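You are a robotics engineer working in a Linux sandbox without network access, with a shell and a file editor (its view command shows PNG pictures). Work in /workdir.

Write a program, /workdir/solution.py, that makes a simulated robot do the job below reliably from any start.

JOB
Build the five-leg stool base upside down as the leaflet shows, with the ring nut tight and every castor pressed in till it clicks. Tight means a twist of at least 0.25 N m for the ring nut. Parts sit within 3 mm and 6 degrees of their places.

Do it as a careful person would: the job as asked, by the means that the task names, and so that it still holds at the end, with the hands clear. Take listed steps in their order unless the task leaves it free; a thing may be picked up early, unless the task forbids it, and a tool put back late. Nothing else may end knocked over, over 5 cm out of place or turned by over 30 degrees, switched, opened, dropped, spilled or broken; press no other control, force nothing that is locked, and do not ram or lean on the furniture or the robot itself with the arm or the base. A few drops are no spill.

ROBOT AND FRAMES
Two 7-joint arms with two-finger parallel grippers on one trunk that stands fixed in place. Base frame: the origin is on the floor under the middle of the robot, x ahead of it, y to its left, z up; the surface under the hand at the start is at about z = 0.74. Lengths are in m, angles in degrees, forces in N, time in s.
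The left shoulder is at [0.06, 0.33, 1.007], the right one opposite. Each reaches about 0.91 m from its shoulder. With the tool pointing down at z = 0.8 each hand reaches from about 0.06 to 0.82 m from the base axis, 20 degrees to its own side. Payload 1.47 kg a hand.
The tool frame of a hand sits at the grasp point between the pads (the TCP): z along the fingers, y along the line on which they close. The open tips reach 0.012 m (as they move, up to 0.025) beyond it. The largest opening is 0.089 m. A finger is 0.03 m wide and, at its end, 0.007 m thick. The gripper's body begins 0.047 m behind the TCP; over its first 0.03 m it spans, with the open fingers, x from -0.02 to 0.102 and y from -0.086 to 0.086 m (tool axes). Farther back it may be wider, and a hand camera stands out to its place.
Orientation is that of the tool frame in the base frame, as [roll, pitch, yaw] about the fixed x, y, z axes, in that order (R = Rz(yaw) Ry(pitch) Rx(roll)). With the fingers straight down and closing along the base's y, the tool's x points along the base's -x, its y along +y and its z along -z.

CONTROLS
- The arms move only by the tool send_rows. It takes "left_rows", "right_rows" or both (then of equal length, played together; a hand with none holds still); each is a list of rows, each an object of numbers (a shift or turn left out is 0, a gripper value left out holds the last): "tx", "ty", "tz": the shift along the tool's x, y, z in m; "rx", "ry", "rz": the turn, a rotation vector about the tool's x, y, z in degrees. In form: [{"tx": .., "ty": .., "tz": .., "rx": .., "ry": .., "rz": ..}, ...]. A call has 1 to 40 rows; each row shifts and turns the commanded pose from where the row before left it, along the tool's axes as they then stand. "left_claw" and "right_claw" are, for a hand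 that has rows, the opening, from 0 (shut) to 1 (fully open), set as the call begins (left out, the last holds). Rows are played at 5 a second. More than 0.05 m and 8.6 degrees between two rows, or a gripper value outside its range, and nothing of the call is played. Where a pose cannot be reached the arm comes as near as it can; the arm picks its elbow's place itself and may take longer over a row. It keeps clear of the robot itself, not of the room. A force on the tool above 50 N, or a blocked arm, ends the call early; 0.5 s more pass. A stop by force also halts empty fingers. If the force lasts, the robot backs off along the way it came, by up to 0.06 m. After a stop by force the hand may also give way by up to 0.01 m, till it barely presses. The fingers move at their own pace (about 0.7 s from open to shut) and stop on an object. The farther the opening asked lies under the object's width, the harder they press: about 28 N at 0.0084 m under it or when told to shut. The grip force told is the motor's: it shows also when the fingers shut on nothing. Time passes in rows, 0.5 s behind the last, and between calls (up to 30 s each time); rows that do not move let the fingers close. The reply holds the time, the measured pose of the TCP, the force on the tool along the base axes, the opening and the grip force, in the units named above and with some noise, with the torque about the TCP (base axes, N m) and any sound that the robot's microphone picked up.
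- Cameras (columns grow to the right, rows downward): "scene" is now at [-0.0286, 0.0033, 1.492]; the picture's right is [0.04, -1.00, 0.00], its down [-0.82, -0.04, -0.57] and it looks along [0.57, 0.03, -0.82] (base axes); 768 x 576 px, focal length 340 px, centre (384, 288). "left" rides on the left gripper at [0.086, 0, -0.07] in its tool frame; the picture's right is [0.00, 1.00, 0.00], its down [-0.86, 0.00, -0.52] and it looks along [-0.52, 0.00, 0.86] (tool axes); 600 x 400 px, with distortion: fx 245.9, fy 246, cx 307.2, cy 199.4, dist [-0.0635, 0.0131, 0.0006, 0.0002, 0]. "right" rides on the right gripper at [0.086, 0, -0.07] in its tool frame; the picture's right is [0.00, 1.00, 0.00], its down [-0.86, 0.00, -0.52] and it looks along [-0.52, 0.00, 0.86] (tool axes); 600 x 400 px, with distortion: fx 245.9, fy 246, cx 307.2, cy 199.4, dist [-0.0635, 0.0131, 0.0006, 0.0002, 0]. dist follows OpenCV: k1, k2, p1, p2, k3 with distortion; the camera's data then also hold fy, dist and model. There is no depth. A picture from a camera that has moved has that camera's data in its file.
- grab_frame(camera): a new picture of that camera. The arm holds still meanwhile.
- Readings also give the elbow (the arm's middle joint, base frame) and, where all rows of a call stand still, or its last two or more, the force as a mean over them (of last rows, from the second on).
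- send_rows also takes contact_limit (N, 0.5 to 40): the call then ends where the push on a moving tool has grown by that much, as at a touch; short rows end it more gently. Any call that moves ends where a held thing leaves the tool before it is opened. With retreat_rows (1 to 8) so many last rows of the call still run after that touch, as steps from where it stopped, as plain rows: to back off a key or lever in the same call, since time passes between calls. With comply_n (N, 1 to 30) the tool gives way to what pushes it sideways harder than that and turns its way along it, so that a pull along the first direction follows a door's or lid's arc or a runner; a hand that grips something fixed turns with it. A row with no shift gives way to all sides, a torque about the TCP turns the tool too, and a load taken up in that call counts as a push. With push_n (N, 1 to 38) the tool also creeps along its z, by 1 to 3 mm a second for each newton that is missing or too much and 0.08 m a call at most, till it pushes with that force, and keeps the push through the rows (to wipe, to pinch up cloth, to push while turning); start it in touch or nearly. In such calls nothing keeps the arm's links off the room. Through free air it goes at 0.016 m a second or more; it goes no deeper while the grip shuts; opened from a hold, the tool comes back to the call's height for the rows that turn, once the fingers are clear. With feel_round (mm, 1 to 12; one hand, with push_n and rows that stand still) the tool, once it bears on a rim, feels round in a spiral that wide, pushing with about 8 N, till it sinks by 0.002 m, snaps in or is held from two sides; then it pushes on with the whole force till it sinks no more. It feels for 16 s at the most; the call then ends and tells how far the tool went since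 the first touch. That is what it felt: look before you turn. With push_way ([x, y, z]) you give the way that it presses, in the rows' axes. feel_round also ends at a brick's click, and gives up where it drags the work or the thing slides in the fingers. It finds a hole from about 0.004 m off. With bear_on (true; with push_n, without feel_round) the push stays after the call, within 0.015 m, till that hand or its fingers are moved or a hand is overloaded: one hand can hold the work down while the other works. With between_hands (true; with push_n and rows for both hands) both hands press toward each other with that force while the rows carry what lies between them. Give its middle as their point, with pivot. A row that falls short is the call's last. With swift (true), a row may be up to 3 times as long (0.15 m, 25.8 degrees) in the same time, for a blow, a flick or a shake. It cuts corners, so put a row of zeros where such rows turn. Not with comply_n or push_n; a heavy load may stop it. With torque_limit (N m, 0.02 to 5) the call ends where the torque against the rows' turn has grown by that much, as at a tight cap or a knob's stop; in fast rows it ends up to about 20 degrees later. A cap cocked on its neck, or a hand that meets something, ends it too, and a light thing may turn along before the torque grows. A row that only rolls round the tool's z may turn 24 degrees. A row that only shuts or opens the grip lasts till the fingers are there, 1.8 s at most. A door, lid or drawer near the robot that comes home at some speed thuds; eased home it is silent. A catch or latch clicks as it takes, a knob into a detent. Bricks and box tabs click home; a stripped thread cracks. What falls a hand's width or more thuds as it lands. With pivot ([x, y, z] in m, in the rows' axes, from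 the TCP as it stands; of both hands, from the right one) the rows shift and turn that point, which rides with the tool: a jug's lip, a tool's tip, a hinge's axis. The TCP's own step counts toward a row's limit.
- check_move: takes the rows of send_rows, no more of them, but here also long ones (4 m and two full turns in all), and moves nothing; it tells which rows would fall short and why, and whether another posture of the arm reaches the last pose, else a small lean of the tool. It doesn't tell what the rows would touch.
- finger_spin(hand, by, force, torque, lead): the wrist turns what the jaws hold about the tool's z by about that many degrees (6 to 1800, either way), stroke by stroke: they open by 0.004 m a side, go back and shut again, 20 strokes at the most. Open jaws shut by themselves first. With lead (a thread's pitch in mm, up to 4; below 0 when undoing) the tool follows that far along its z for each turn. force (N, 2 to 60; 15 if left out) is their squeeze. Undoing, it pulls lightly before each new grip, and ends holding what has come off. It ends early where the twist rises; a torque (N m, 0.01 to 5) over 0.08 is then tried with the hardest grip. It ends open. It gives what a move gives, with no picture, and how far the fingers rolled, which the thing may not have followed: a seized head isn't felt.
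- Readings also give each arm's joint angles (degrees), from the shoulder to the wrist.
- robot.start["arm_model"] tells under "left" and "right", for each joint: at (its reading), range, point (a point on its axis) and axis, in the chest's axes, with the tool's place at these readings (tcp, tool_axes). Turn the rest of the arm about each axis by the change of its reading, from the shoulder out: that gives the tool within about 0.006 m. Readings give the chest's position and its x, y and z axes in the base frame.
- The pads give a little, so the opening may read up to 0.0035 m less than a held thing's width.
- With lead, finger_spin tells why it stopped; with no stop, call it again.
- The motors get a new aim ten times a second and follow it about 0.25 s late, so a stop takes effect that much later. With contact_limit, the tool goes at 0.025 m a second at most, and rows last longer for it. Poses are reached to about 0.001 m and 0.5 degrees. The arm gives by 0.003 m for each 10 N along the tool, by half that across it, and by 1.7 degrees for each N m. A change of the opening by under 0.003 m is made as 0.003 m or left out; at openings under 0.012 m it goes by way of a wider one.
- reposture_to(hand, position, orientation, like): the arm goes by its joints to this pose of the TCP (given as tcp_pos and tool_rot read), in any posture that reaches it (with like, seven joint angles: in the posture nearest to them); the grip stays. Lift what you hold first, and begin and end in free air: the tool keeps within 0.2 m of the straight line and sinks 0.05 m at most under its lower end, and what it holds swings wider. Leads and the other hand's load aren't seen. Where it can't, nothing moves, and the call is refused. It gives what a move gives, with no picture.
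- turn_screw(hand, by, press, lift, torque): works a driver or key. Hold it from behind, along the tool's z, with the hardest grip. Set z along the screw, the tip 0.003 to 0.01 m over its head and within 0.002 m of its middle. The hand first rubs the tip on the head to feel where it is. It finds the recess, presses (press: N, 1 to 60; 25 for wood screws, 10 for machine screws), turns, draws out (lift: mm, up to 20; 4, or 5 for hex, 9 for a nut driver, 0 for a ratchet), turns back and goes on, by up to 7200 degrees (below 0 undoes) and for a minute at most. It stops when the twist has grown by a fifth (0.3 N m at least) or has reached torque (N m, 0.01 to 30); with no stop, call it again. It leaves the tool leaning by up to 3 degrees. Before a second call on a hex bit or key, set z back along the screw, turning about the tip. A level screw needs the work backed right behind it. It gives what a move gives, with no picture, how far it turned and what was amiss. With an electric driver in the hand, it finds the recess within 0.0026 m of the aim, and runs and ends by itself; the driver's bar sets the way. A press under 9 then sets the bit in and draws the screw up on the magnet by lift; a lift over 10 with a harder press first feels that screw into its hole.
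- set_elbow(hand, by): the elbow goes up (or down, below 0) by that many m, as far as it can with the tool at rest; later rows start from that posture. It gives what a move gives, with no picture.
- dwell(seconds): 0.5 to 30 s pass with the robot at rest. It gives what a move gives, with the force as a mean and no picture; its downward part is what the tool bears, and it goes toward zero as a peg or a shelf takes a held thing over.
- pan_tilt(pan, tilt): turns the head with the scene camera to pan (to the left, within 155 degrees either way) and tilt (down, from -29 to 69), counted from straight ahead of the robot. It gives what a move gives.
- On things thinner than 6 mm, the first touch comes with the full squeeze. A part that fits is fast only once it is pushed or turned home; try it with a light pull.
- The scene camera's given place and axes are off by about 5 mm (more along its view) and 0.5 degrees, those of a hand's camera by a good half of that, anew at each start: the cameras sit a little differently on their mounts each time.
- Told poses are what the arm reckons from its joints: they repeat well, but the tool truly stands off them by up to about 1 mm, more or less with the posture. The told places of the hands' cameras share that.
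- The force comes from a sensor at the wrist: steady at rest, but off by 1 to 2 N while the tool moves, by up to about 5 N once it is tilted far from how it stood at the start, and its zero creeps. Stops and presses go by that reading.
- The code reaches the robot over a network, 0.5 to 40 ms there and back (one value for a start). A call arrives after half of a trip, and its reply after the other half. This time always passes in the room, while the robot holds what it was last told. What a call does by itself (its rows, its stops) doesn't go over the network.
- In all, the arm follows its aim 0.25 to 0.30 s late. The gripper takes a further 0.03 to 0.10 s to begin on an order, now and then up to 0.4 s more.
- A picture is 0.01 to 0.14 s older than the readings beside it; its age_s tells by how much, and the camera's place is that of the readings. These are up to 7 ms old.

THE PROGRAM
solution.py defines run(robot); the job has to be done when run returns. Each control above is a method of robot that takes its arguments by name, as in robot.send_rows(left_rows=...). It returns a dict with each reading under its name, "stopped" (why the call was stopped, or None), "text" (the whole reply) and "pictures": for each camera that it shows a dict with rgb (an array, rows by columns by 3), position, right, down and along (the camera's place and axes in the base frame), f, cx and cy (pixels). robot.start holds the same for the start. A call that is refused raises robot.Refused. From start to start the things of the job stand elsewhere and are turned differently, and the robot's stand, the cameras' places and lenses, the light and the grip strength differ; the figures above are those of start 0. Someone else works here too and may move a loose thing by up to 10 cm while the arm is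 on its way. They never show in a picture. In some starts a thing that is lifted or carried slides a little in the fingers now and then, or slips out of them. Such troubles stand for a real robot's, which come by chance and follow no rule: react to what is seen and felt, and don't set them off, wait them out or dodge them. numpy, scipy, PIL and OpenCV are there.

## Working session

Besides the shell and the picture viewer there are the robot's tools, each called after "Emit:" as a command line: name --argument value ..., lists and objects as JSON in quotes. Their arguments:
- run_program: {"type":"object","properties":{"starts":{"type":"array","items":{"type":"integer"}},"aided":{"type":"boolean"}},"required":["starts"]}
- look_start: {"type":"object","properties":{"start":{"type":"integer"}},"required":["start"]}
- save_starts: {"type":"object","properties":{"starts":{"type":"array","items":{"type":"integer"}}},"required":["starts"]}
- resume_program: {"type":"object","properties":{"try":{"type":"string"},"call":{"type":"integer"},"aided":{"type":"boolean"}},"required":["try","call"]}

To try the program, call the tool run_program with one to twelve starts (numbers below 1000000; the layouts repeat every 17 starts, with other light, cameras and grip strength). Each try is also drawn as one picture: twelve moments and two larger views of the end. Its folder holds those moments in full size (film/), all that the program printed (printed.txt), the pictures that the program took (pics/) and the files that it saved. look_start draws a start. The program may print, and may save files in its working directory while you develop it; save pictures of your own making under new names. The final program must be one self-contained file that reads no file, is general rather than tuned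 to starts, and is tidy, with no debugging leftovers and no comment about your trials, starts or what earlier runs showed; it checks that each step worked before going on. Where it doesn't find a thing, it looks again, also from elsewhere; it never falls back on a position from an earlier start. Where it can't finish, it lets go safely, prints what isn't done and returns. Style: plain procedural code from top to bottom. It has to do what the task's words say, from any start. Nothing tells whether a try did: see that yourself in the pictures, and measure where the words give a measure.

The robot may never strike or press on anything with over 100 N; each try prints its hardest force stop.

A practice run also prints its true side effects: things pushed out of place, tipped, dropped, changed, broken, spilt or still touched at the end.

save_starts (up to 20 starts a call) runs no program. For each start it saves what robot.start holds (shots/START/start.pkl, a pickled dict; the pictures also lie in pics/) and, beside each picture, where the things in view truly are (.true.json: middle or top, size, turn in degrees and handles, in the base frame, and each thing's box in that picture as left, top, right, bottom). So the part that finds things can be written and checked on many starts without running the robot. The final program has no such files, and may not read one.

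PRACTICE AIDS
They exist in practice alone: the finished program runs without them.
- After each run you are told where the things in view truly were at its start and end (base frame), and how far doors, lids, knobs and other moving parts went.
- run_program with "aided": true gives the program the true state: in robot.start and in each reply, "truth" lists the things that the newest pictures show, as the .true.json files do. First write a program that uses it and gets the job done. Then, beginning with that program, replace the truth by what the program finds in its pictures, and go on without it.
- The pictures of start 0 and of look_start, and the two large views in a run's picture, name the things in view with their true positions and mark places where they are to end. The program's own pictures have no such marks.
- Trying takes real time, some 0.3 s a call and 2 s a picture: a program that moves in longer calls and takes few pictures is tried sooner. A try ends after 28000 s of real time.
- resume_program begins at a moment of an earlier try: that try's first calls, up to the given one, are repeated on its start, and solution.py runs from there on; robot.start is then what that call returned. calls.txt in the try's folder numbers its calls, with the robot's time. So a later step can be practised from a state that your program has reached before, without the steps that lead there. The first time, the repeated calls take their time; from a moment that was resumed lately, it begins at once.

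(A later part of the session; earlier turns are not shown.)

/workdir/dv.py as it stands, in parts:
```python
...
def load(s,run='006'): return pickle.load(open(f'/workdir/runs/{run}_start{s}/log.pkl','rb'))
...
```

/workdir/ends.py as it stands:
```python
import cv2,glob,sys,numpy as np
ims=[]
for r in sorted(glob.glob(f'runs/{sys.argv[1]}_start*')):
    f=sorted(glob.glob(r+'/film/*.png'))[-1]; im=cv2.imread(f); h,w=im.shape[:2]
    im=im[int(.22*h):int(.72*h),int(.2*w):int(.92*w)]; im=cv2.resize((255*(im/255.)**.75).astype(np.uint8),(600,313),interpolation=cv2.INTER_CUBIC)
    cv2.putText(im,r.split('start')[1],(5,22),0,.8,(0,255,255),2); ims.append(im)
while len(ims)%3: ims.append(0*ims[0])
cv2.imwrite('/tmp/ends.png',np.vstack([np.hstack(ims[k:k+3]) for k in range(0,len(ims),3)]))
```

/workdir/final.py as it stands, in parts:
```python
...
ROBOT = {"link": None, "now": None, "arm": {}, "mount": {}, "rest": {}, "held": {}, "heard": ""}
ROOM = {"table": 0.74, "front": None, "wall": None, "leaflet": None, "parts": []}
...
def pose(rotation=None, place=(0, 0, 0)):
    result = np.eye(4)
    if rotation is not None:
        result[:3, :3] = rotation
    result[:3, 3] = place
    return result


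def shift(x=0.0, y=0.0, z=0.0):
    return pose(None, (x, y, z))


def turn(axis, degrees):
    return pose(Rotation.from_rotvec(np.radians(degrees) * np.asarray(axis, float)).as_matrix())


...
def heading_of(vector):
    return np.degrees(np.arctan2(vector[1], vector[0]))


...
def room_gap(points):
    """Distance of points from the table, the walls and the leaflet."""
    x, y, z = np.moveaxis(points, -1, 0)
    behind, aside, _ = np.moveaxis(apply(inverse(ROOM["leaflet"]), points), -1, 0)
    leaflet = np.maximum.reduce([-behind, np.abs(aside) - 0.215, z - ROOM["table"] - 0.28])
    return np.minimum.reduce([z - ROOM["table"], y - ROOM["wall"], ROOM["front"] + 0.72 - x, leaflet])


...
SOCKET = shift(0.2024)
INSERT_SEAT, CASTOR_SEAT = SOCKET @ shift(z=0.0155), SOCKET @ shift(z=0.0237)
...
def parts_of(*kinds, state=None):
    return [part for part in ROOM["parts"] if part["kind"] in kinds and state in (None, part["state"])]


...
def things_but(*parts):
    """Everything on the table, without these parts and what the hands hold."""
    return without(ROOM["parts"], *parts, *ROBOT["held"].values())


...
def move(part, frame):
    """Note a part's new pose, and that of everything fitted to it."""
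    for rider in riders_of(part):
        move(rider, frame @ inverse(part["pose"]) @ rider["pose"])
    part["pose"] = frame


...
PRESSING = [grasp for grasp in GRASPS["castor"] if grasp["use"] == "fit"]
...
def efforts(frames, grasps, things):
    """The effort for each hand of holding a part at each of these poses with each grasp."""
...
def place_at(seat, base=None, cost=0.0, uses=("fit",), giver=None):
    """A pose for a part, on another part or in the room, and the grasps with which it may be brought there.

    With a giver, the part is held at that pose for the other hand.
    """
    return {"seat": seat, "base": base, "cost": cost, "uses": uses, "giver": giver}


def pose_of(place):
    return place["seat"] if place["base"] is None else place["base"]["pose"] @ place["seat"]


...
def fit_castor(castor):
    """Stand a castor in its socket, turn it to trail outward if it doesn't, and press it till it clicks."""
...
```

Emit:
run_program --starts '[197,198,199,200,201,202,203,204,205,206]'

```text
start 197: the program ran to its end; ended at 1074 s after 698 calls; force stops 0; side effects: none; picture: runs/033_start197/film.png
truly, at the start (base frame, m): slotted hub middle [0.55, 0.064, 0.777], turned 37.0 degrees; locking plate middle [0.575, -0.322, 0.768], turned -90.0 degrees; base leg middle [0.264, 0.391, 0.775], turned 97.0 degrees; socket insert middle [0.317, -0.408, 0.767], turned -90.0 degrees; base leg middle [0.335, 0.425, 0.775], turned 90.0 degrees; socket insert middle [0.436, -0.419, 0.767], turned -18.0 degrees; base leg middle [0.442, 0.307, 0.772], turned 105.0 degrees; socket insert middle [0.485, -0.408, 0.767], turned -90.0 degrees; base leg middle [0.556, 0.461, 0.775], turned 93.0 degrees; socket insert middle [0.71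, -0.294, 0.755], turned 90.0 degrees; base leg middle [0.745, 0.411, 0.763], turned 101.0 degrees; socket insert middle [0.72, -0.19, 0.755], turned -41.0 degrees; ring nut middle [0.469, -0.162, 0.749], turned 164.0 degrees; grey castor middle [0.321, -0.478, 0.796], turned 0.0 degrees; grey castor middle [0.405, -0.478, 0.796], turned 0.0 degrees; grey castor middle [0.489, -0.478, 0.796], turned 0.0 degrees
truly, at the end (base frame, m): slotted hub middle [0.465, -0.021, 0.777], turned 149.0 degrees; locking plate middle [0.466, -0.021, 0.794], turned 32.0 degrees; base leg middle [0.56, -0.127, 0.763], turned -48.0 degrees; base leg middle [0.393, -0.143, 0.763], turned -121.0 degrees; socket insert middle [0.236, 0.028, 0.771], turned 138.0 degrees; base leg middle [0.327, 0.009, 0.763], turned 168.0 degrees; base leg middle [0.451, 0.121, 0.763], turned 96.0 degrees; base leg middle [0.596, 0.036, 0.763], turned 24.0 degrees; socket insert middle [0.442, 0.214, 0.771], turned 88.0 degrees; ring nut middle [0.465, -0.021, 0.811], turned 171.0 degrees; grey castor middle [0.634, -0.209, 0.805], turned -48.0 degrees; grey castor middle [0.696, 0.08, 0.805], turned 23.0 degrees; grey castor middle [0.44, 0.23, 0.805], turned 96.0 degrees; grey castor middle [0.219, 0.032, 0.805], turned 168.0 degrees; grey castor middle [0.336, -0.237, 0.805], turned -121.0 degrees; leg board middle [0.472, 0.457, 0.746], turned -87.0 degrees
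The stool base is built.

start 198: the program ran to its end; ended at 1124 s after 707 calls; force stops 0; side effects: none; picture: runs/033_start198/film.png
truly, at the start (base frame, m): slotted hub middle [0.399, 0.015, 0.777], turned 12.0 degrees; locking plate middle [0.534, -0.288, 0.768], turned -89.0 degrees; base leg middle [0.326, 0.468, 0.775], turned 77.0 degrees; socket insert middle [0.278, -0.38, 0.767], turned -89.0 degrees; base leg middle [0.366, 0.308, 0.763], turned 3.0 degrees; socket insert middle [0.362, -0.378, 0.767], turned -89.0 degrees; base leg middle [0.439, 0.508, 0.775], turned 95.0 degrees; socket insert middle [0.446, -0.376, 0.767], turned -89.0 degrees; base leg middle [0.539, 0.514, 0.775], turned 99.0 degrees; socket insert middle [0.623, -0.234, 0.767], turned -31.0 degrees; base leg middle [0.707, 0.413, 0.763], turned 86.0 degrees; socket insert middle [0.459, -0.184, 0.755], turned 104.0 degrees; ring nut middle [0.32, -0.163, 0.749], turned 71.0 degrees; grey castor middle [0.289, -0.441, 0.791], turned -89.0 degrees; grey castor middle [0.368, -0.448, 0.796], turned 2.0 degrees; grey castor middle [0.452, -0.446, 0.796], turned 2.0 degrees
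truly, at the end (base frame, m): slotted hub middle [0.443, 0.057, 0.777], turned 95.0 degrees; locking plate middle [0.442, 0.057, 0.794], turned 24.0 degrees; base leg middle [0.564, -0.017, 0.763], turned -32.0 degrees; socket insert middle [0.387, -0.17, 0.771], turned 77.0 degrees; base leg middle [0.55, 0.15, 0.763], turned 40.0 degrees; socket insert middle [0.208, 0.037, 0.771], turned -63.0 degrees; base leg middle [0.409, -0.08, 0.763], turned -104.0 degrees; socket insert middle [0.621, 0.211, 0.771], turned 101.0 degrees; base leg middle [0.388, 0.189, 0.763], turned 112.0 degrees; base leg middle [0.301, 0.045, 0.763], turned -175.0 degrees; ring nut middle [0.443, 0.057, 0.811], turned 82.0 degrees; grey castor middle [0.192, 0.035, 0.805], turned -175.0 degrees; grey castor middle [0.657, -0.075, 0.805], turned -33.0 degrees; grey castor middle [0.634, 0.221, 0.805], turned 40.0 degrees; grey castor middle [0.347, 0.291, 0.805], turned 112.0 degrees; grey castor middle [0.383, -0.187, 0.805], turned -103.0 degrees
The stool base is built.

start 199: the program ran to its end; ended at 2096 s after 1246 calls; force stops 0; side effects: none; picture: runs/033_start199/film.png
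truly, at the start (base frame, m): slotted hub middle [0.689, 0.089, 0.777], turned -21.0 degrees; locking plate middle [0.725, -0.322, 0.768], turned -90.0 degrees; base leg middle [0.456, 0.454, 0.775], turned 91.0 degrees; socket insert middle [0.596, -0.415, 0.767], turned -104.0 degrees; base leg middle [0.529, 0.276, 0.77], turned 88.0 degrees; socket insert middle [0.526, -0.404, 0.767], turned -22.0 degrees; base leg middle [0.596, 0.367, 0.775], turned 90.0 degrees; socket insert middle [0.635, -0.408, 0.767], turned -90.0 degrees; base leg middle [0.708, 0.459, 0.775], turned 91.0 degrees; socket insert middle [0.799, -0.425, 0.767], turned 92.0 degrees; base leg middle [0.845, 0.477, 0.773], turned -71.0 degrees; socket insert middle [0.805, -0.231, 0.755], turned 18.0 degrees; ring nut middle [0.433, -0.393, 0.761], turned -162.0 degrees; grey castor middle [0.455, -0.569, 0.768], turned -49.0 degrees; grey castor middle [0.55, -0.484, 0.791], turned 87.0 degrees; grey castor middle [0.639, -0.478, 0.796], turned 0.0 degrees
truly, at the end (base frame, m): slotted hub middle [0.618, 0.0, 0.777], turned 150.0 degrees; locking plate middle [0.619, 0.0, 0.794], turned 108.0 degrees; base leg middle [0.48, 0.03, 0.763], turned 168.0 degrees; base leg middle [0.749, 0.057, 0.763], turned 23.0 degrees; socket insert middle [0.834, 0.094, 0.771], turned -126.0 degrees; base leg middle [0.605, 0.141, 0.763], turned 95.0 degrees; socket insert middle [0.596, 0.234, 0.771], turned 96.0 degrees; base leg middle [0.548, -0.122, 0.763], turned -119.0 degrees; socket insert middle [0.503, -0.203, 0.771], turned -28.0 degrees; base leg middle [0.714, -0.106, 0.763], turned -48.0 degrees; socket insert middle [0.389, 0.049, 0.771], turned 169.0 degrees; ring nut middle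 [0.618, 0.0, 0.811], turned -139.0 degrees; grey castor middle [0.455, -0.569, 0.768], turned -49.0 degrees; grey castor middle [0.787, -0.187, 0.805], turned -48.0 degrees; grey castor middle [0.494, -0.218, 0.805], turned -120.0 degrees; grey castor middle [0.373, 0.053, 0.805], turned 167.0 degrees
Trouble: the left hand met something.
Trouble: the castor is out of reach.
Trouble: the castor is out of reach.
Trouble: the castor is out of reach.
Trouble: the castor is out of reach.
Trouble: the castor is out of reach.
Trouble: the castor is out of reach.
Trouble: the castor is out of reach.
Trouble: the castor is out of reach.
Trouble: the castor is out of reach.
Trouble: the castor is out of reach.
Trouble: the castor is out of reach.
Stopped: the castor could not be fitted. Not done: fit castor, straighten legs.

start 200: the program ran to its end; ended at 1401 s after 869 calls; force stops 0; side effects: none; picture: runs/033_start200/film.png
truly, at the start (base frame, m): slotted hub middle [0.498, 0.089, 0.777], turned -24.0 degrees; locking plate middle [0.625, -0.222, 0.768], turned -90.0 degrees; base leg middle [0.349, 0.489, 0.775], turned 97.0 degrees; socket insert middle [0.348, -0.309, 0.767], turned 154.0 degrees; base leg middle [0.432, 0.5, 0.775], turned 97.0 degrees; socket insert middle [0.492, -0.308, 0.767], turned -157.0 degrees; base leg middle [0.516, 0.51, 0.775], turned 97.0 degrees; socket insert middle [0.535, -0.308, 0.767], turned -90.0 degrees; base leg middle [0.599, 0.52, 0.775], turned 97.0 degrees; socket insert middle [0.712, -0.131, 0.755], turned -161.0 degrees; base leg middle [0.783, 0.457, 0.77], turned 171.0 degrees; socket insert middle [0.721, -0.223, 0.767], turned -172.0 degrees; ring nut middle [0.544, -0.092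, 0.749], turned -153.0 degrees; grey castor middle [0.371, -0.378, 0.796], turned 0.0 degrees; grey castor middle [0.411, -0.306, 0.776], turned 135.0 degrees; grey castor middle [0.539, -0.378, 0.796], turned 0.0 degrees
truly, at the end (base frame, m): slotted hub middle [0.515, 0.092, 0.777], turned -133.0 degrees; locking plate middle [0.516, 0.091, 0.794], turned -142.0 degrees; base leg middle [0.375, 0.11, 0.763], turned 173.0 degrees; socket insert middle [0.283, 0.122, 0.771], turned 116.0 degrees; base leg middle [0.488, 0.231, 0.763], turned 101.0 degrees; socket insert middle [0.721, 0.207, 0.771], turned 179.0 degrees; base leg middle [0.64, 0.162, 0.763], turned 29.0 degrees; socket insert middle [0.69, -0.066, 0.771], turned -89.0 degrees; base leg middle [0.457, -0.037, 0.763], turned -114.0 degrees; base leg middle [0.621, -0.004, 0.763], turned -42.0 degrees; socket insert middle [0.471, 0.323, 0.771], turned -19.0 degrees; ring nut middle [0.515, 0.092, 0.811], turned 84.0 degrees; grey castor middle [0.735, 0.215, 0.805], turned 29.0 degrees; grey castor middle [0.266, 0.124, 0.805], turned 173.0 degrees; grey castor middle [0.468, 0.339, 0.805], turned 101.0 degrees; grey castor middle [0.702, -0.077, 0.805], turned -42.0 degrees
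Trouble: the right arm was stopped on its way.
Trouble: the insert has slid in the fingers.
The stool base is built.

start 201: the program ran to its end; ended at 1850 s after 1099 calls; force stops 0; side effects: none; picture: runs/033_start201/film.png
truly, at the start (base frame, m): slotted hub middle [0.675, 0.069, 0.777], turned -118.0 degrees; locking plate middle [0.707, -0.22, 0.768], turned -87.0 degrees; base leg middle [0.418, 0.469, 0.775], turned 108.0 degrees; socket insert middle [0.453, -0.319, 0.767], turned -87.0 degrees; base leg middle [0.542, 0.523, 0.775], turned 95.0 degrees; socket insert middle [0.537, -0.315, 0.767], turned -87.0 degrees; base leg middle [0.619, 0.484, 0.775], turned 98.0 degrees; socket insert middle [0.586, -0.32, 0.767], turned 145.0 degrees; base leg middle [0.705, 0.463, 0.775], turned 79.0 degrees; socket insert middle [0.818, -0.177, 0.767], turned 154.0 degrees; base leg middle [0.84, 0.498, 0.773], turned 123.0 degrees; socket insert middle [0.729, -0.307, 0.767], turned 127.0 degrees; ring nut middle [0.552, -0.155, 0.758], turned 124.0 degrees; grey castor middle [0.483, -0.484, 0.779], turned 105.0 degrees; grey castor middle [0.545, -0.385, 0.796], turned 3.0 degrees; grey castor middle [0.629, -0.38, 0.796], turned 3.0 degrees
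truly, at the end (base frame, m): slotted hub middle [0.558, 0.096, 0.777], turned -161.0 degrees; locking plate middle [0.557, 0.097, 0.794], turned -150.0 degrees; base leg middle [0.445, 0.011, 0.763], turned -143.0 degrees; socket insert middle [0.365, 0.23, 0.771], turned 115.0 degrees; base leg middle [0.441, 0.177, 0.763], turned 145.0 degrees; socket insert middle [0.371, -0.044, 0.771], turned 139.0 degrees; base leg middle [0.598, 0.232, 0.763], turned 73.0 degrees; socket insert middle [0.793, 0.102, 0.771], turned -178.0 degrees; base leg middle [0.605, -0.037, 0.763], turned -70.0 degrees; socket insert middle [0.636, -0.125, 0.771], turned 169.0 degrees; base leg middle [0.7, 0.1, 0.763], turned 1.0 degrees; socket insert middle [0.625, 0.321, 0.771], turned 124.0 degrees; ring nut middle [0.558, 0.096, 0.811], turned -68.0 degrees; grey castor middle [0.642, -0.141, 0.805], turned -72.0 degrees; grey castor middle [0.81, 0.102, 0.805], turned 1.0 degrees; grey castor middle [0.351, 0.239, 0.805], turned 145.0 degrees
Trouble: the left hand met something.
Trouble: the right arm was stopped on its way.
The stool base is built.

start 202: the program ran to its end; ended at 1538 s after 891 calls; force stops 0; side effects: none; picture: runs/033_start202/film.png
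truly, at the start (base frame, m): slotted hub middle [0.607, 0.085, 0.777], turned -157.0 degrees; locking plate middle [0.725, -0.272, 0.768], turned -90.0 degrees; base leg middle [0.461, 0.482, 0.775], turned 76.0 degrees; socket insert middle [0.467, -0.358, 0.767], turned -90.0 degrees; base leg middle [0.534, 0.431, 0.775], turned 89.0 degrees; socket insert middle [0.551, -0.358, 0.767], turned -90.0 degrees; base leg middle [0.618, 0.431, 0.775], turned 89.0 degrees; socket insert middle [0.507, -0.364, 0.767], turned -35.0 degrees; base leg middle [0.702, 0.43, 0.775], turned 89.0 degrees; socket insert middle [0.672, -0.373, 0.767], turned -41.0 degrees; base leg middle [0.786, 0.429, 0.775], turned 89.0 degrees; socket insert middle [0.814, -0.22, 0.767], turned -50.0 degrees; ring nut middle [0.64, -0.166, 0.749], turned 15.0 degrees; grey castor middle [0.471, -0.428, 0.796], turned 0.0 degrees; grey castor middle [0.555, -0.428, 0.796], turned 0.0 degrees; grey castor middle [0.639, -0.428, 0.796], turned 0.0 degrees
truly, at the end (base frame, m): slotted hub middle [0.603, 0.039, 0.777], turned 11.0 degrees; locking plate middle [0.604, 0.039, 0.794], turned -55.0 degrees; base leg middle [0.576, 0.178, 0.763], turned 101.0 degrees; socket insert middle [0.776, -0.12, 0.771], turned 33.0 degrees; base leg middle [0.543, -0.089, 0.763], turned -115.0 degrees; socket insert middle [0.558, 0.269, 0.771], turned -154.0 degrees; base leg middle [0.463, 0.055, 0.763], turned 173.0 degrees; socket insert middle [0.371, 0.066, 0.771], turned -97.0 degrees; base leg middle [0.728, 0.108, 0.763], turned 29.0 degrees; socket insert middle [0.81, 0.152, 0.771], turned -16.0 degrees; base leg middle [0.708, -0.058, 0.763], turned -43.0 degrees; socket insert middle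 [0.504, -0.173, 0.771], turned -160.0 degrees; ring nut middle [0.603, 0.039, 0.811], turned 161.0 degrees; grey castor middle [0.788, -0.132, 0.805], turned -43.0 degrees; grey castor middle [0.554, 0.286, 0.805], turned 102.0 degrees; grey castor middle [0.824, 0.16, 0.805], turned 30.0 degrees
Trouble: the leg is not where it was.
The stool base is built.

start 203: the program ran to its end; ended at 1513 s after 913 calls; force stops 0; side effects: none; picture: runs/033_start203/film.png
truly, at the start (base frame, m): slotted hub middle [0.542, 0.199, 0.777], turned -167.0 degrees; locking plate middle [0.616, -0.221, 0.768], turned -89.0 degrees; base leg middle [0.361, 0.482, 0.775], turned 92.0 degrees; socket insert middle [0.388, -0.328, 0.767], turned -88.0 degrees; base leg middle [0.445, 0.485, 0.775], turned 92.0 degrees; socket insert middle [0.471, -0.31, 0.767], turned 24.0 degrees; base leg middle [0.539, 0.477, 0.775], turned 87.0 degrees; socket insert middle [0.528, -0.309, 0.767], turned -89.0 degrees; base leg middle [0.613, 0.491, 0.775], turned 92.0 degrees; socket insert middle [0.569, -0.303, 0.767], turned 91.0 degrees; base leg middle [0.697, 0.494, 0.775], turned 92.0 degrees; socket insert middle [0.696, -0.305, 0.767], turned -89.0 degrees; ring nut middle [0.325, -0.099, 0.749], turned 175.0 degrees; grey castor middle [0.366, -0.383, 0.796], turned 2.0 degrees; grey castor middle [0.45, -0.381, 0.796], turned 2.0 degrees; grey castor middle [0.53, -0.389, 0.791], turned 54.0 degrees
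truly, at the end (base frame, m): slotted hub middle [0.516, 0.09, 0.777], turned 77.0 degrees; locking plate middle [0.517, 0.091, 0.794], turned 132.0 degrees; base leg middle [0.609, -0.017, 0.763], turned -50.0 degrees; socket insert middle [0.289, 0.145, 0.771], turned 91.0 degrees; base leg middle [0.442, -0.031, 0.763], turned -122.0 degrees; socket insert middle [0.669, -0.088, 0.771], turned -78.0 degrees; base leg middle [0.379, 0.123, 0.763], turned 166.0 degrees; socket insert middle [0.497, 0.324, 0.771], turned 96.0 degrees; base leg middle [0.505, 0.232, 0.763], turned 95.0 degrees; socket insert middle [0.393, -0.11, 0.771], turned -2.0 degrees; base leg middle [0.648, 0.144, 0.763], turned 22.0 degrees; socket insert middle [0.734, 0.18, 0.771], turned -23.0 degrees; ring nut middle [0.516, 0.09, 0.811], turned 143.0 degrees; grey castor middle [0.68, -0.101, 0.805], turned -50.0 degrees; grey castor middle [0.496, 0.341, 0.805], turned 94.0 degrees; grey castor middle [0.75, 0.186, 0.805], turned 22.0 degrees
Trouble: the left hand met something.
Trouble: the castor has slid in the fingers.
The stool base is built.

start 204: the program ran to its end; ended at 1048 s after 690 calls; force stops 0; side effects: none; picture: runs/033_start204/film.png
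truly, at the start (base frame, m): slotted hub middle [0.444, 0.114, 0.777], turned 144.0 degrees; locking plate middle [0.575, -0.272, 0.768], turned -90.0 degrees; base leg middle [0.319, 0.511, 0.775], turned 80.0 degrees; socket insert middle [0.332, -0.368, 0.767], turned -10.0 degrees; base leg middle [0.405, 0.54, 0.775], turned 77.0 degrees; socket insert middle [0.378, -0.376, 0.767], turned -123.0 degrees; base leg middle [0.486, 0.489, 0.775], turned 71.0 degrees; socket insert middle [0.449, -0.367, 0.767], turned -149.0 degrees; base leg middle [0.569, 0.502, 0.775], turned 77.0 degrees; socket insert middle [0.726, -0.168, 0.755], turned 6.0 degrees; base leg middle [0.662, 0.48, 0.775], turned -107.0 degrees; socket insert middle [0.617, -0.363, 0.767], turned 46.0 degrees; ring nut middle [0.311, -0.277, 0.761], turned 162.0 degrees; grey castor middle [0.389, -0.53, 0.774], turned 49.0 degrees; grey castor middle [0.405, -0.428, 0.796], turned 0.0 degrees; grey castor middle [0.489, -0.428, 0.796], turned 0.0 degrees
truly, at the end (base frame, m): slotted hub middle [0.458, 0.061, 0.777], turned -48.0 degrees; locking plate middle [0.458, 0.061, 0.794], turned -55.0 degrees; base leg middle [0.582, -0.011, 0.763], turned -30.0 degrees; socket insert middle [0.406, -0.168, 0.771], turned 23.0 degrees; base leg middle [0.402, 0.191, 0.763], turned 113.0 degrees; socket insert middle [0.225, 0.039, 0.771], turned -41.0 degrees; base leg middle [0.565, 0.155, 0.763], turned 42.0 degrees; socket insert middle [0.365, 0.276, 0.771], turned 16.0 degrees; base leg middle [0.317, 0.047, 0.763], turned -175.0 degrees; base leg middle [0.427, -0.077, 0.763], turned -103.0 degrees; socket insert middle [0.635, 0.217, 0.771], turned -138.0 degrees; ring nut middle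 [0.458, 0.061, 0.811], turned -21.0 degrees; grey castor middle [0.402, -0.184, 0.805], turned -103.0 degrees; grey castor middle [0.208, 0.037, 0.805], turned -174.0 degrees; grey castor middle [0.677, -0.066, 0.805], turned -30.0 degrees; grey castor middle [0.358, 0.292, 0.805], turned 114.0 degrees
Trouble: the leg was not gripped well.
The stool base is built.

start 205: the program ran to its end; ended at 964 s after 665 calls; force stops 0; side effects: none; picture: runs/033_start205/film.png
truly, at the start (base frame, m): slotted hub middle [0.469, 0.121, 0.777], turned 106.0 degrees; locking plate middle [0.565, -0.272, 0.768], turned -90.0 degrees; base leg middle [0.305, 0.474, 0.775], turned 64.0 degrees; socket insert middle [0.307, -0.359, 0.767], turned -90.0 degrees; base leg middle [0.403, 0.516, 0.775], turned 85.0 degrees; socket insert middle [0.365, -0.362, 0.767], turned 93.0 degrees; base leg middle [0.453, 0.433, 0.775], turned 89.0 degrees; socket insert middle [0.454, -0.364, 0.767], turned 111.0 degrees; base leg middle [0.569, 0.471, 0.775], turned -81.0 degrees; socket insert middle [0.547, -0.371, 0.767], turned -68.0 degrees; base leg middle [0.654, 0.495, 0.775], turned 85.0 degrees; socket insert middle [0.695, -0.19, 0.755], turned -134.0 degrees; ring nut middle [0.35, -0.162, 0.749], turned 53.0 degrees; grey castor middle [0.311, -0.428, 0.796], turned 0.0 degrees; grey castor middle [0.395, -0.428, 0.796], turned 0.0 degrees; grey castor middle [0.479, -0.428, 0.796], turned 0.0 degrees
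truly, at the end (base frame, m): slotted hub middle [0.475, 0.06, 0.777], turned -47.0 degrees; locking plate middle [0.475, 0.061, 0.794], turned -56.0 degrees; base leg middle [0.599, -0.009, 0.763], turned -30.0 degrees; base leg middle [0.415, 0.189, 0.763], turned 115.0 degrees; socket insert middle [0.243, 0.033, 0.771], turned -143.0 degrees; base leg middle [0.447, -0.079, 0.763], turned -102.0 degrees; base leg middle [0.579, 0.157, 0.763], turned 43.0 degrees; base leg middle [0.335, 0.044, 0.763], turned -173.0 degrees; socket insert middle [0.648, 0.22, 0.771], turned 145.0 degrees; ring nut middle [0.475, 0.06, 0.811], turned 133.0 degrees; grey castor middle [0.425, -0.186, 0.805], turned -101.0 degrees; grey castor middle [0.226, 0.03, 0.805], turned -173.0 degrees; grey castor middle [0.695, -0.063, 0.805], turned -29.0 degrees; grey castor middle [0.369, 0.289, 0.805], turned 115.0 degrees; grey castor middle [0.66, 0.231, 0.805], turned 43.0 degrees; leg board middle [0.487, 0.509, 0.746], turned -95.0 degrees
The stool base is built.

start 206: the program ran to its end; ended at 1405 s after 812 calls; force stops 0; side effects: none; picture: runs/033_start206/film.png
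truly, at the start (base frame, m): slotted hub middle [0.457, 0.142, 0.777], turned -135.0 degrees; locking plate middle [0.575, -0.222, 0.768], turned -90.0 degrees; base leg middle [0.275, 0.572, 0.775], turned 67.0 degrees; socket insert middle [0.318, -0.287, 0.762], turned -55.0 degrees; base leg middle [0.371, 0.548, 0.775], turned 90.0 degrees; socket insert middle [0.401, -0.308, 0.767], turned -90.0 degrees; base leg middle [0.453, 0.589, 0.775], turned 87.0 degrees; socket insert middle [0.244, -0.319, 0.75], turned 80.0 degrees; base leg middle [0.539, 0.549, 0.775], turned 90.0 degrees; socket insert middle [0.579, -0.324, 0.767], turned -76.0 degrees; base leg middle [0.66, 0.408, 0.773], turned 66.0 degrees; socket insert middle [0.662, -0.116, 0.75], turned -175.0 degrees; ring nut middle [0.289, -0.16, 0.758], turned -163.0 degrees; grey castor middle [0.328, -0.343, 0.787], turned -83.0 degrees; grey castor middle [0.413, -0.371, 0.791], turned -87.0 degrees; grey castor middle [0.489, -0.378, 0.796], turned 0.0 degrees
truly, at the end (base frame, m): slotted hub middle [0.464, 0.111, 0.777], turned 102.0 degrees; locking plate middle [0.465, 0.111, 0.794], turned 160.0 degrees; base leg middle [0.594, 0.054, 0.763], turned -23.0 degrees; socket insert middle [0.438, -0.122, 0.771], turned -154.0 degrees; base leg middle [0.393, 0.234, 0.763], turned 120.0 degrees; base leg middle [0.448, -0.03, 0.763], turned -96.0 degrees; socket insert middle [0.233, 0.065, 0.771], turned 54.0 degrees; base leg middle [0.325, 0.083, 0.763], turned -169.0 degrees; socket insert middle [0.623, 0.284, 0.771], turned 77.0 degrees; base leg middle [0.56, 0.216, 0.763], turned 47.0 degrees; socket insert middle [0.346, 0.315, 0.771], turned -120.0 degrees; ring nut middle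 [0.464, 0.111, 0.811], turned -47.0 degrees; grey castor middle [0.217, 0.061, 0.805], turned -169.0 degrees; grey castor middle [0.634, 0.297, 0.805], turned 47.0 degrees; grey castor middle [0.338, 0.33, 0.805], turned 119.0 degrees; grey castor middle [0.695, 0.01, 0.805], turned -24.0 degrees
The stool base is built.
```

```bash
cd /workdir; python ends.py 033; ls runs/033_start199 runs/033_start199/film; ls runs/033_start199/pics | wc -l; ls -d runs/*_start{12,29,46,63,80,97,114,131,148,165,182} 2>/dev/null; grep -n "grip right castor\|grip left castor\|MAKE_ROOM\|PUT_ASIDE\|FAILED" runs/028_start182/dev.txt | cut -c1-170; grep -n "^\[.*room\|castor \[" runs/028_start182/dev.txt | head -2 | cut -c1-400
```

```text
runs/033_start199:
calls.txt
film
film.png
pics
printed.txt
solution.py

runs/033_start199/film:
00_0s.png
01_44s.png
02_98s.png
03_166s.png
04_298s.png
05_477s.png
06_696s.png
07_865s.png
08_1084s.png
09_1428s.png
10_1759s.png
11_2096s.png
552
runs/006_start12
runs/019_start29
runs/020_start46
runs/021_start63
runs/022_start80
runs/023_start97
runs/025_start131
runs/027_start165
runs/028_start182
87:[182 t271] FAILED fit_leg the left hand met something
280:[583 t910]   grip right castor [620.5, -476.2, 757.3] [-0.1, -0.0, 1.0] fit cost 0.2 lean 12 w 48
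291:[614 t971]   grip left castor [449.9, 171.1, 743.2] [-0.8, -0.0, 0.6] fit cost 0.5 lean 22 w 48
296:[623 t986] FAILED fit_castor the castor did not come up with the hand
306:[650 t1019]   grip right castor [505.3, 167.5, 762.8] [0.0, -1.0, 0.0] fetch cost 4.0 lean 30 w 48
309:[658 t1053] FAILED fit_castor the castor was not gripped well
321:[723 t1126]   grip left castor [491.2, 146.1, 763.2] [0.0, -1.0, 0.0] fetch cost 3.1 lean 18 w 72
332:[751 t1176]   grip right castor [409.7, 162.2, 763.4] [0.0, -1.0, 0.0] carry cost 1.0 lean 45 w 54
345:[773 t1224]   grip left castor [369.7, 6.9, 765.9] [0.0, 0.0, 1.0] fit cost 0.2 lean 15 w 48
356:[800 t1260]   grip right castor [714.7, -446.5, 755.4] [-0.2, 0.0, 1.0] fit cost 0.5 lean 20 w 48
362:[810 t1300] FAILED fit_castor the right arm was stopped on its way
374:[851 t1355]   grip right castor [514.3, -384.9, 802.5] [0.8, 0.0, -0.6] carry cost 1.0 lean 10 w 48
384:[879 t1410]   grip right castor [648.2, -148.0, 755.9] [1.0, -0.0, -0.1] fit cost 0.5 lean 64 w 48
408:[923 t1481]   grip right castor [549.2, -505.2, 754.5] [-0.2, -0.0, 1.0] fit cost 0.8 lean 9 w 48
421:[955 t1540]   grip left castor [474.4, -53.0, 746.2] [-0.8, 0.0, 0.6] fit cost 0.5 lean 22 w 48
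448:[1006 t1607]   grip right castor [849.6, -441.0, 777.1] [-0.0, 1.0, 0.0] fetch cost 3.1 lean 30 w 68
459:[1039 t1668]   grip right castor [693.8, -172.2, 746.4] [-0.8, 0.0, 0.6] fit cost 0.5 lean 22 w 48
483:[1077 t1721]   grip right castor [426.8, -535.6, 752.4] [1.0, -0.0, -0.0] fetch cost 2.7 lean 18 w 72
494:[1106 t1768]   grip left castor [473.7, -54.4, 759.4] [1.0, -0.0, -0.1] carry cost 1.2 lean 53 w 48
496:[1108 t1790]   grip left castor [473.7, -54.4, 759.4] [1.0, -0.0, -0.1] carry cost 1.2 lean 53 w 48
498:[1109 t1805]   grip right castor [473.7, -54.4, 759.4] [1.0, -0.0, -0.1] carry cost 1.2 lean 53 w 48
516:[1136 t1850]   grip left castor [542.3, 223.7, 766.1] [0.0, 0.0, 1.0] fit cost 0.2 lean 15 w 48
4:[68 t85] room [378.0, -613.0] [916.3, -65.3, 745.3, 1.3, 30.9, -6.0] [[1.2, 3.3, -6.9, -0.0, -0.1, -0.0], [3.9, 0.9, 1.9, -0.1, 0.1, 0.1], [-0.8, 0.3, -0.2, -0.1, -0.2, -0.0]]
12:[68 t85]    castor [639.5, -475.9, 810.9]/0.59F [707.8, -471.1, 806.0]/0.56 [550.7, -480.7, 806.1]/0.55 [829.0, -493.4, 778.4]/0.53 [463.0, -577.5, 767.2]/0.46
```

View /tmp/ends.png

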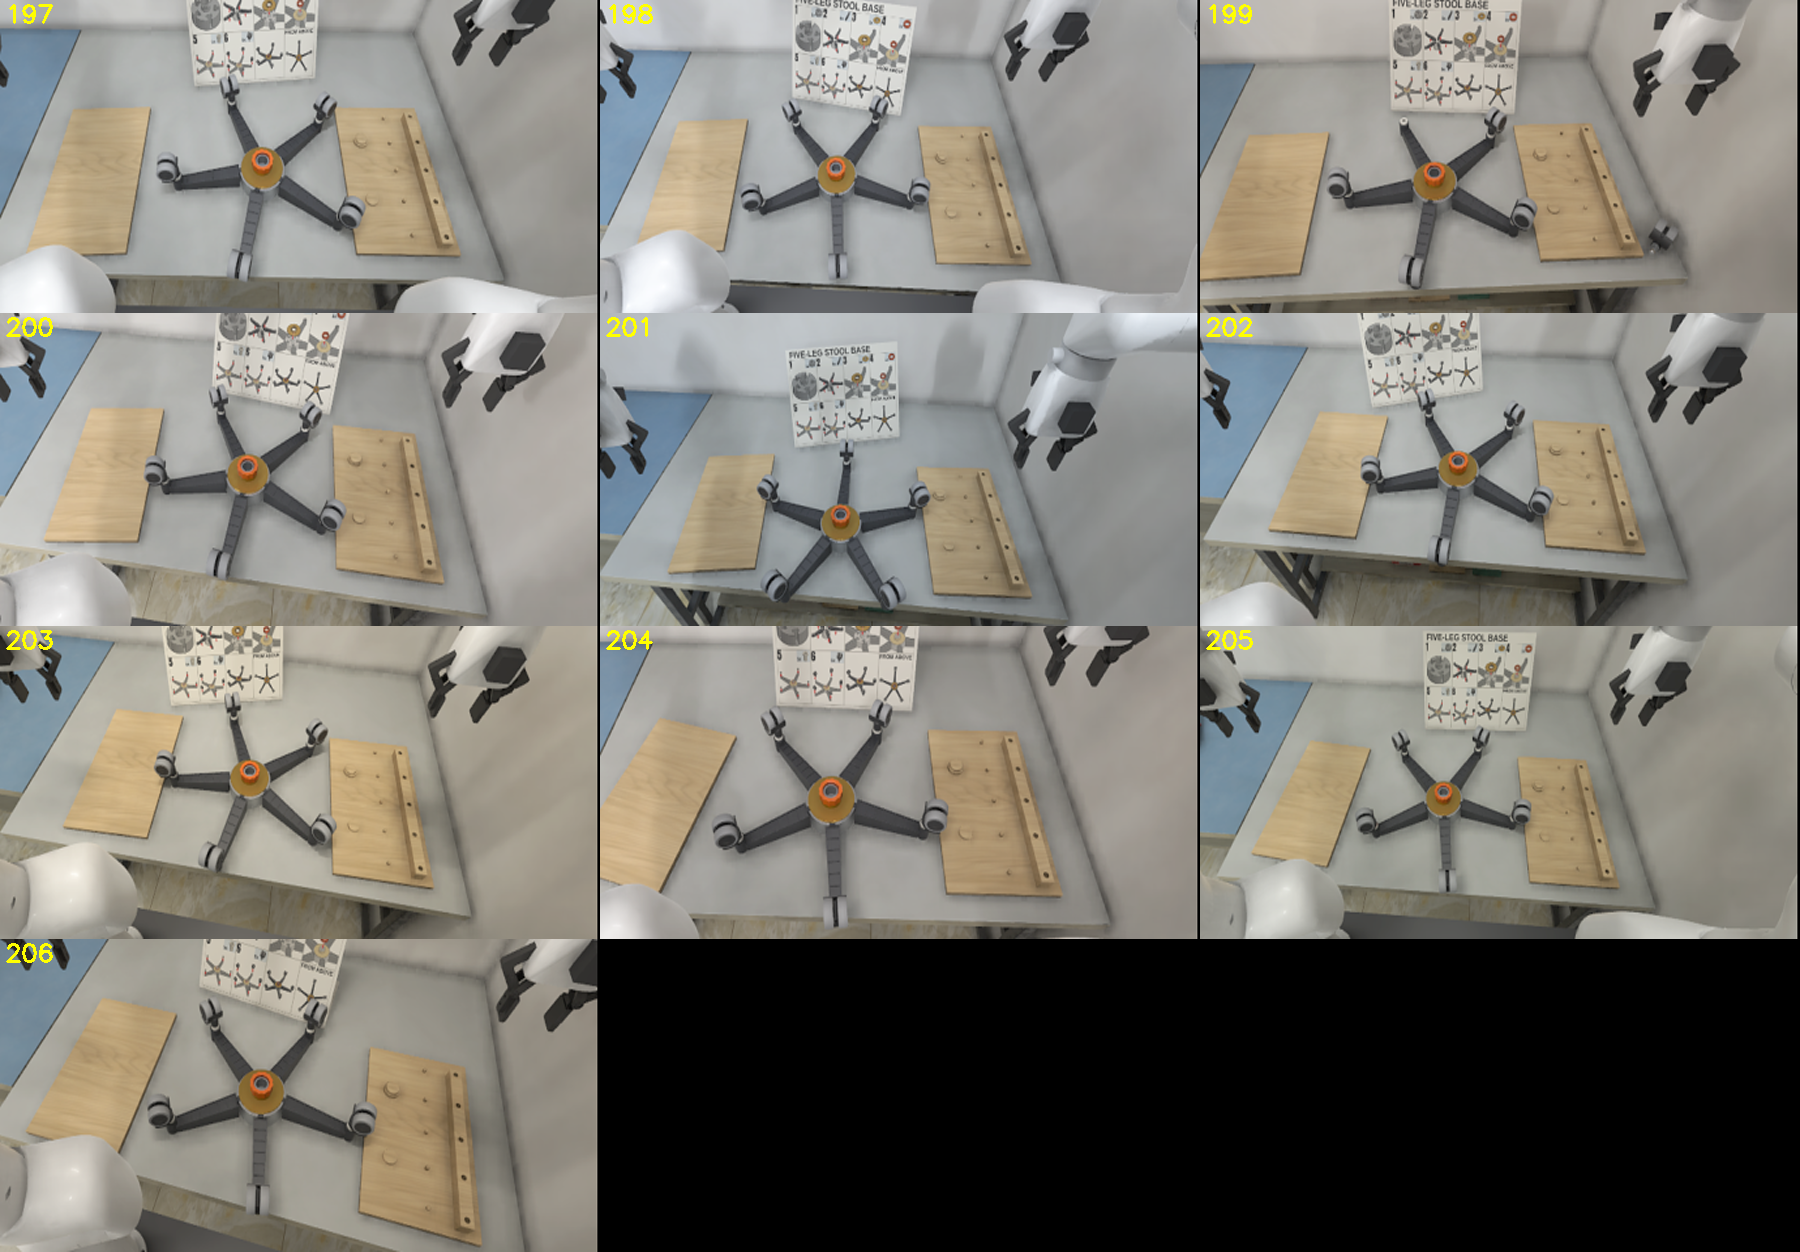

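```bash
cd /workdir && ls runs/028_start182/ck_* | tr '\n' ' '; cat > t53.py <<'EOF'
from off import *
ck=sorted(glob.glob('runs/028_start182/ck_*fit_castor.pkl'))[0]
n,room,rob,now=pickle.load(open(ck,'rb')); ROOM.update(room); ROBOT.update(rob); ROBOT['now']=now
hub=parts_of('hub')[0]
print('hub',hub['pose'][:3,3].round(3),[ ((l['pose']@SOCKET)[:2,3].round(3).tolist(), round(heading_of(l['pose'][:3,0]))) for l in parts_of('leg')], ROOM['leaflet'][:3,3].round(3))
far=max(parts_of('leg'),key=lambda l:(l['pose']@SOCKET)[0,3])
def report(tag):
    seat=place_at(CASTOR_SEAT,far); c=parts_of('castor')[0]
    cost=efforts([pose_of(seat)],PRESSING,things_but(c))
    print(tag,(far['pose']@SOCKET)[:2,3].round(3),'room gap',room_gap((far['pose']@SOCKET)[:3,3]+0.12*Z).round(3),cost[:,0].round(1).tolist())
report('182')
h0=heading_of(far['pose'][:3,0])
for x,y,h in ((0.618,0,23.4),(0.615,0,23.4),(0.61,0,24),(0.62,0,24),(0.6,0,24)):
    move(hub, shift(x,y,0.74)@turn(Z,h-heading_of(far['pose'][:3,0]))@pose(hub['pose'][:3,:3])); report((x,y,h))
EOF
OMP_NUM_THREADS=1 python t53.py; ls runs/033_start199/pics | head -30; grep -n "hub\b" runs/028_start182/dev.txt | head -8 | cut -c1-150; grep -n "put" runs/028_start182/dev.txt | head -1
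```

```text
runs/028_start182/ck_0068set_hub.pkl runs/028_start182/ck_0087fit_leg.pkl runs/028_start182/ck_0114fit_leg.pkl runs/028_start182/ck_0134fit_leg.pkl runs/028_start182/ck_0154fit_leg.pkl runs/028_start182/ck_0175fit_leg.pkl runs/028_start182/ck_0203fit_leg.pkl runs/028_start182/ck_0244fit_plate.pkl runs/028_start182/ck_0265start_nut.pkl runs/028_start182/ck_0288screw_nut.pkl runs/028_start182/ck_0338straighten_legs.pkl runs/028_start182/ck_0412fit_insert.pkl runs/028_start182/ck_0469fit_insert.pkl runs/028_start182/ck_0500fit_insert.pkl runs/028_start182/ck_0530fit_insert.pkl runs/028_start182/ck_0551fit_insert.pkl runs/028_start182/ck_0583fit_castor.pkl runs/028_start182/ck_0650fit_castor.pkl runs/028_start182/ck_0723fit_castor.pkl runs/028_start182/ck_0787fit_castor.pkl runs/028_start182/ck_0839fit_castor.pkl runs/028_start182/ck_0911fit_castor.pkl runs/028_start182/ck_0992fit_castor.pkl runs/028_start182/ck_1069fit_castor.pkl runs/028_start182/ck_1151straighten_legs.pkl hub [ 0.604 -0.001  0.74 ] [([0.539, 0.223], 106), ([0.524, -0.222], -110), ([0.789, -0.146], -38), ([0.801, 0.128], 33), ([0.37, 0.008], 178)] [ 0.916 -0.065  0.745]
000_left.json
000_left.png
000_right.json
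000_right.png
000_scene.json
000_scene.png
007_left.json
007_left.png
010_left.json
010_left.png
014_left.json
014_left.png
017_left.json
017_left.png
021_left.json
021_left.png
025_right.json
025_right.png
029_right.json
029_right.png
032_right.json
032_right.png
036_right.json
036_right.png
039_right.json
039_right.png
043_right.json
043_right.png
046_right.json
046_right.png
3:[68 t85]     found hub 0.46 [-3.5, 1.9, 0.5, -0.0, -0.0, 0.4] True
7:[68 t85]    hub [688.2, 90.1, 763.8]/0.35F
13:[68 t85] SET_HUB hub real 312 cpu 57
14:[68 t85]   grip left hub [688.1, 90.1, 740.4] [0.0, -0.0, 1.0] fit cost 0.0 lean 0 w 38
15:[73 t124]     see hub True [0.57] [1.7, -1.8, -0.0, -0.0, 0.0, -0.2]
19:[81 t137]     held hub [0.6] 0.6 [-1.0, -0.2, 0.7, -0.2, 0.2, -3.0] w 36.7
21:[87 t144]     see hub True [0.6] [-0.4, -0.4, -0.0, 0.0, 0.0, -0.2]
27:[98 t161]   line_up hub [572.6, -0.3, 740.0] lean 0 cost 0.0
18:[79 t136]   put [608.0, -0.0, 740.0] [0.0, 0.0, 1.0] lean 0 cost 0.0 Traceback (most recent call last):
  File "/workdir/t53.py", line 11, in <module>
    report('182')
    ~~~~~~^^^^^^^
  File "/workdir/t53.py", line 10, in report
    print(tag,(far['pose']@SOCKET)[:2,3].round(3),'room gap',room_gap((far['pose']@SOCKET)[:3,3]+0.12*Z).round(3),cost[:,0].round(1).tolist())
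                                                             ~~~~~~~~^^^^^^^^^^^^^^^^^^^^^^^^^^^^^^^^^^^
  File "/workdir/src/b_arm.py", line 129, in room_gap
    leaflet = np.maximum.reduce([-behind, np.abs(aside) - 0.215, z - ROOM["table"] - 0.28])
ValueError: setting an array element with a sequence. The requested array has an inhomogeneous shape after 1 dimensions. The detected shape was (3,) + inhomogeneous part.
```

```bash
cd /workdir && sed -i "s/room_gap((far\['pose'\]@SOCKET)\[:3,3\]+0.12\*Z).round(3)/room_gap((far['pose']@SOCKET)[None,:3,3]+0.12*Z).round(3)/" t53.py && OMP_NUM_THREADS=1 python t53.py; cat runs/033_start199/pics/007_left.json | head -c 900; echo; cat t10.py; cat off.py
```

```text
hub [ 0.604 -0.001  0.74 ] [([0.539, 0.223], 106), ([0.524, -0.222], -110), ([0.789, -0.146], -38), ([0.801, 0.128], 33), ([0.37, 0.008], 178)] [ 0.916 -0.065  0.745]
182 [0.801 0.128] room gap [0.121] [[1.1, inf, inf, inf, inf, inf, inf, inf, inf, 2.3], [inf, inf, inf, inf, inf, inf, inf, inf, inf, inf]]
(0.618, 0, 23.4) [0.833 0.094] room gap [0.121] [[inf, inf, inf, inf, inf, inf, inf, inf, inf, inf], [inf, inf, inf, inf, inf, inf, inf, inf, inf, inf]]
(0.615, 0, 23.4) [0.83  0.094] room gap [0.121] [[inf, inf, inf, inf, inf, inf, inf, inf, inf, inf], [inf, inf, inf, inf, inf, inf, inf, inf, inf, inf]]
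(0.61, 0, 24) [0.824 0.096] room gap [0.121] [[inf, inf, inf, inf, inf, inf, inf, inf, inf, inf], [inf, inf, inf, inf, inf, inf, inf, inf, inf, inf]]
(0.62, 0, 24) [0.834 0.096] room gap [0.121] [[inf, inf, inf, inf, inf, inf, inf, inf, inf, inf], [inf, inf, inf, inf, inf, inf, inf, inf, inf, inf]]
(0.6, 0, 24) [0.814 0.096] room gap [0.121] [[1.6, inf, inf, inf, inf, inf, inf, inf, inf, 2.8], [inf, inf, inf, inf, inf, inf, inf, inf, inf, inf]]
{"position": [0.6153, 0.4498, 1.0699], "right": [-0.0007, -1.0, -0.0017], "down": [-0.854, -0.0003, 0.5203], "along": [-0.5203, 0.0017, -0.854], "f": 245.9, "cx": 307.2, "cy": 199.4, "fy": 246.0, "dist": [-0.0635, 0.0131, 0.0006, 0.0002, 0], "model": "radial", "age_s": 0.043}
exec(open('off.py').read())
ims=[]
for s in map(int,sys.argv[1:]):
    hub,views=load_case(f'runs/01[89]_start{s+17}/c*survey.pkl'); t=time.process_time()
    ok=[calibrate([v for v in views[-8:] if v['camera']==h],hub) for h in HANDS]
    hub['pose']=level_fit(hub,views[-8:],[])['pose']
    ok.append(calibrate([v for v in views if v['camera']=='scene'],hub))
    note_parts(whole_table(views),*COUNTS)
    print(s,ok,'front %.3f wall %.3f'%(ROOM['front'],ROOM['wall']),'cpu %.0f'%(time.process_time()-t))
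    out=[]
    for k in list(COUNTS)[2:]:
        T=[c for n,c,_,_ in TRUTH[s] if n==k]; o=[]
        for p in parts_of(k):
            d=min([box_middle(p)-c for c in T],key=length); o.append('%.2f%s%s'%(p['share'],'F'*p['firm'],('' if length(d)<.0025 else '(%.0f,%.0f,%.0f)'%tuple(1000*d)) if length(d)<.03 else '?'))
            if (not p['firm']) or length(d)>.004 and k!='castor': ims.append(overlay(best_views(views,middle_of(p),1)[0],[p],middle_of(p),.26 if k=='leg' else .12,150,text=f"{s} {p['share']:.2f}"))
        out.append(k[0].upper()+' '+' '.join(o)+' MISSING'*(COUNTS[k]-len(o)))
    print('   ',' | '.join(out).replace('-0,','0,').replace('-0)','0)').replace('0.','.'),flush=True)
    pickle.dump((dict(ROOM),ROOM['parts']),open(f'v/found{s}.pkl','wb'))
if ims: grid(ims,12,f'v/m{sys.argv[1]}.png')
import pickle, glob, sys, time, re, traceback
for f in sorted(glob.glob('/workdir/src/[a-z]_*.py')): exec(compile(open(f).read(),f,'exec'))
def r1(x,k=1000): return np.round(np.asarray(x)*k,1).tolist()
def six(T): return r1(T[:3,3])+r1(Rotation.from_matrix(T[:3,:3]).as_rotvec(degrees=True),1)
def dsix(A,B): return r1(B[:3,3]-A[:3,3])+r1(Rotation.from_matrix(B[:3,:3]@A[:3,:3].T).as_rotvec(degrees=True),1)
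def fat(v):
    v.setdefault('load',[])
    smooth=cv2.GaussianBlur(v['rgb'].astype(np.float32),(0,0),0.7); v['slopes']=[np.rint(cv2.Sobel(smooth,cv2.CV_32F,dx,1-dx,scale=2)).astype(np.int16) for dx in (1,0)]; return v
def load_case(path):
    (n,room,rob,now),k,views=pickle.load(open(glob.glob(path)[0],'rb')); ROOM.update(room); ROBOT.update(rob); ROBOT['now']=now
    return (ROOM['parts'][k[0]] if k else None),[fat(v) for v in views]
TRUTH={}
for l in open('/workdir/v/truth.txt'):
    if l.startswith('start'): cur=TRUTH.setdefault(int(l.split()[1]),[])
    else:
        m=re.match(r'\s+\w+ (\w+) (\[.*?\]) (\[.*?\]) (\S+) (\S+)',l); cur.append((m[1],np.array(eval(m[2])),float(m[4]),float(m[5])))
def box_middle(p): s=MODELS[p['kind']]['skin']; return apply(p['pose'],(s.max(0)+s.min(0))[None]/2)[0]
def gam(rgb,g=0.7): return (255*(rgb[:,:,::-1]/255.)**g).astype(np.uint8)
def grid(ims,cols,out):
    h=max(i.shape[0] for i in ims); w=max(i.shape[1] for i in ims); M=np.zeros((h*((len(ims)+cols-1)//cols),w*cols,3),np.uint8)
    for k,i in enumerate(ims): M[k//cols*h:k//cols*h+i.shape[0],k%cols*w:k%cols*w+i.shape[1]]=i
    cv2.imwrite(out,M)
def overlay(view,parts,c=None,size=None,px=500,others=(),text=''):
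    cam=camera_of(view)
    if c is None: s=px/600; M=np.array([[s,0,0],[0,s,0]]); sh=(px,int(view['rgb'].shape[0]*s))
    else:
        l=apply(inverse(cam),np.array(c)[None])[0]; uv=pixels(view,l); s=px/(size*view['focus'][0]/l[2]); M=np.array([[s,0,px/2-s*uv[0]],[0,s,px/2-s*uv[1]]]); sh=(px,px)
    im=cv2.warpAffine(gam(view['rgb']),M,sh,flags=cv2.INTER_CUBIC)
    for k,part in enumerate(parts):
        T=inverse(cam)@part['pose']; pts,_=seen_edges(view,part['kind'],T,[*others,*without(parts,part)])
        for u in pixels(view,apply(T,pts))@M[:,:2].T+M[:,2]: cv2.circle(im,(int(u[0]*8),int(u[1]*8)),7,((0,0,255),(0,255,0),(255,0,0))[min(k,2)],-1,cv2.LINE_AA,3)
    cv2.putText(im,text,(3,14),0,.5,(0,255,255)); return im
```

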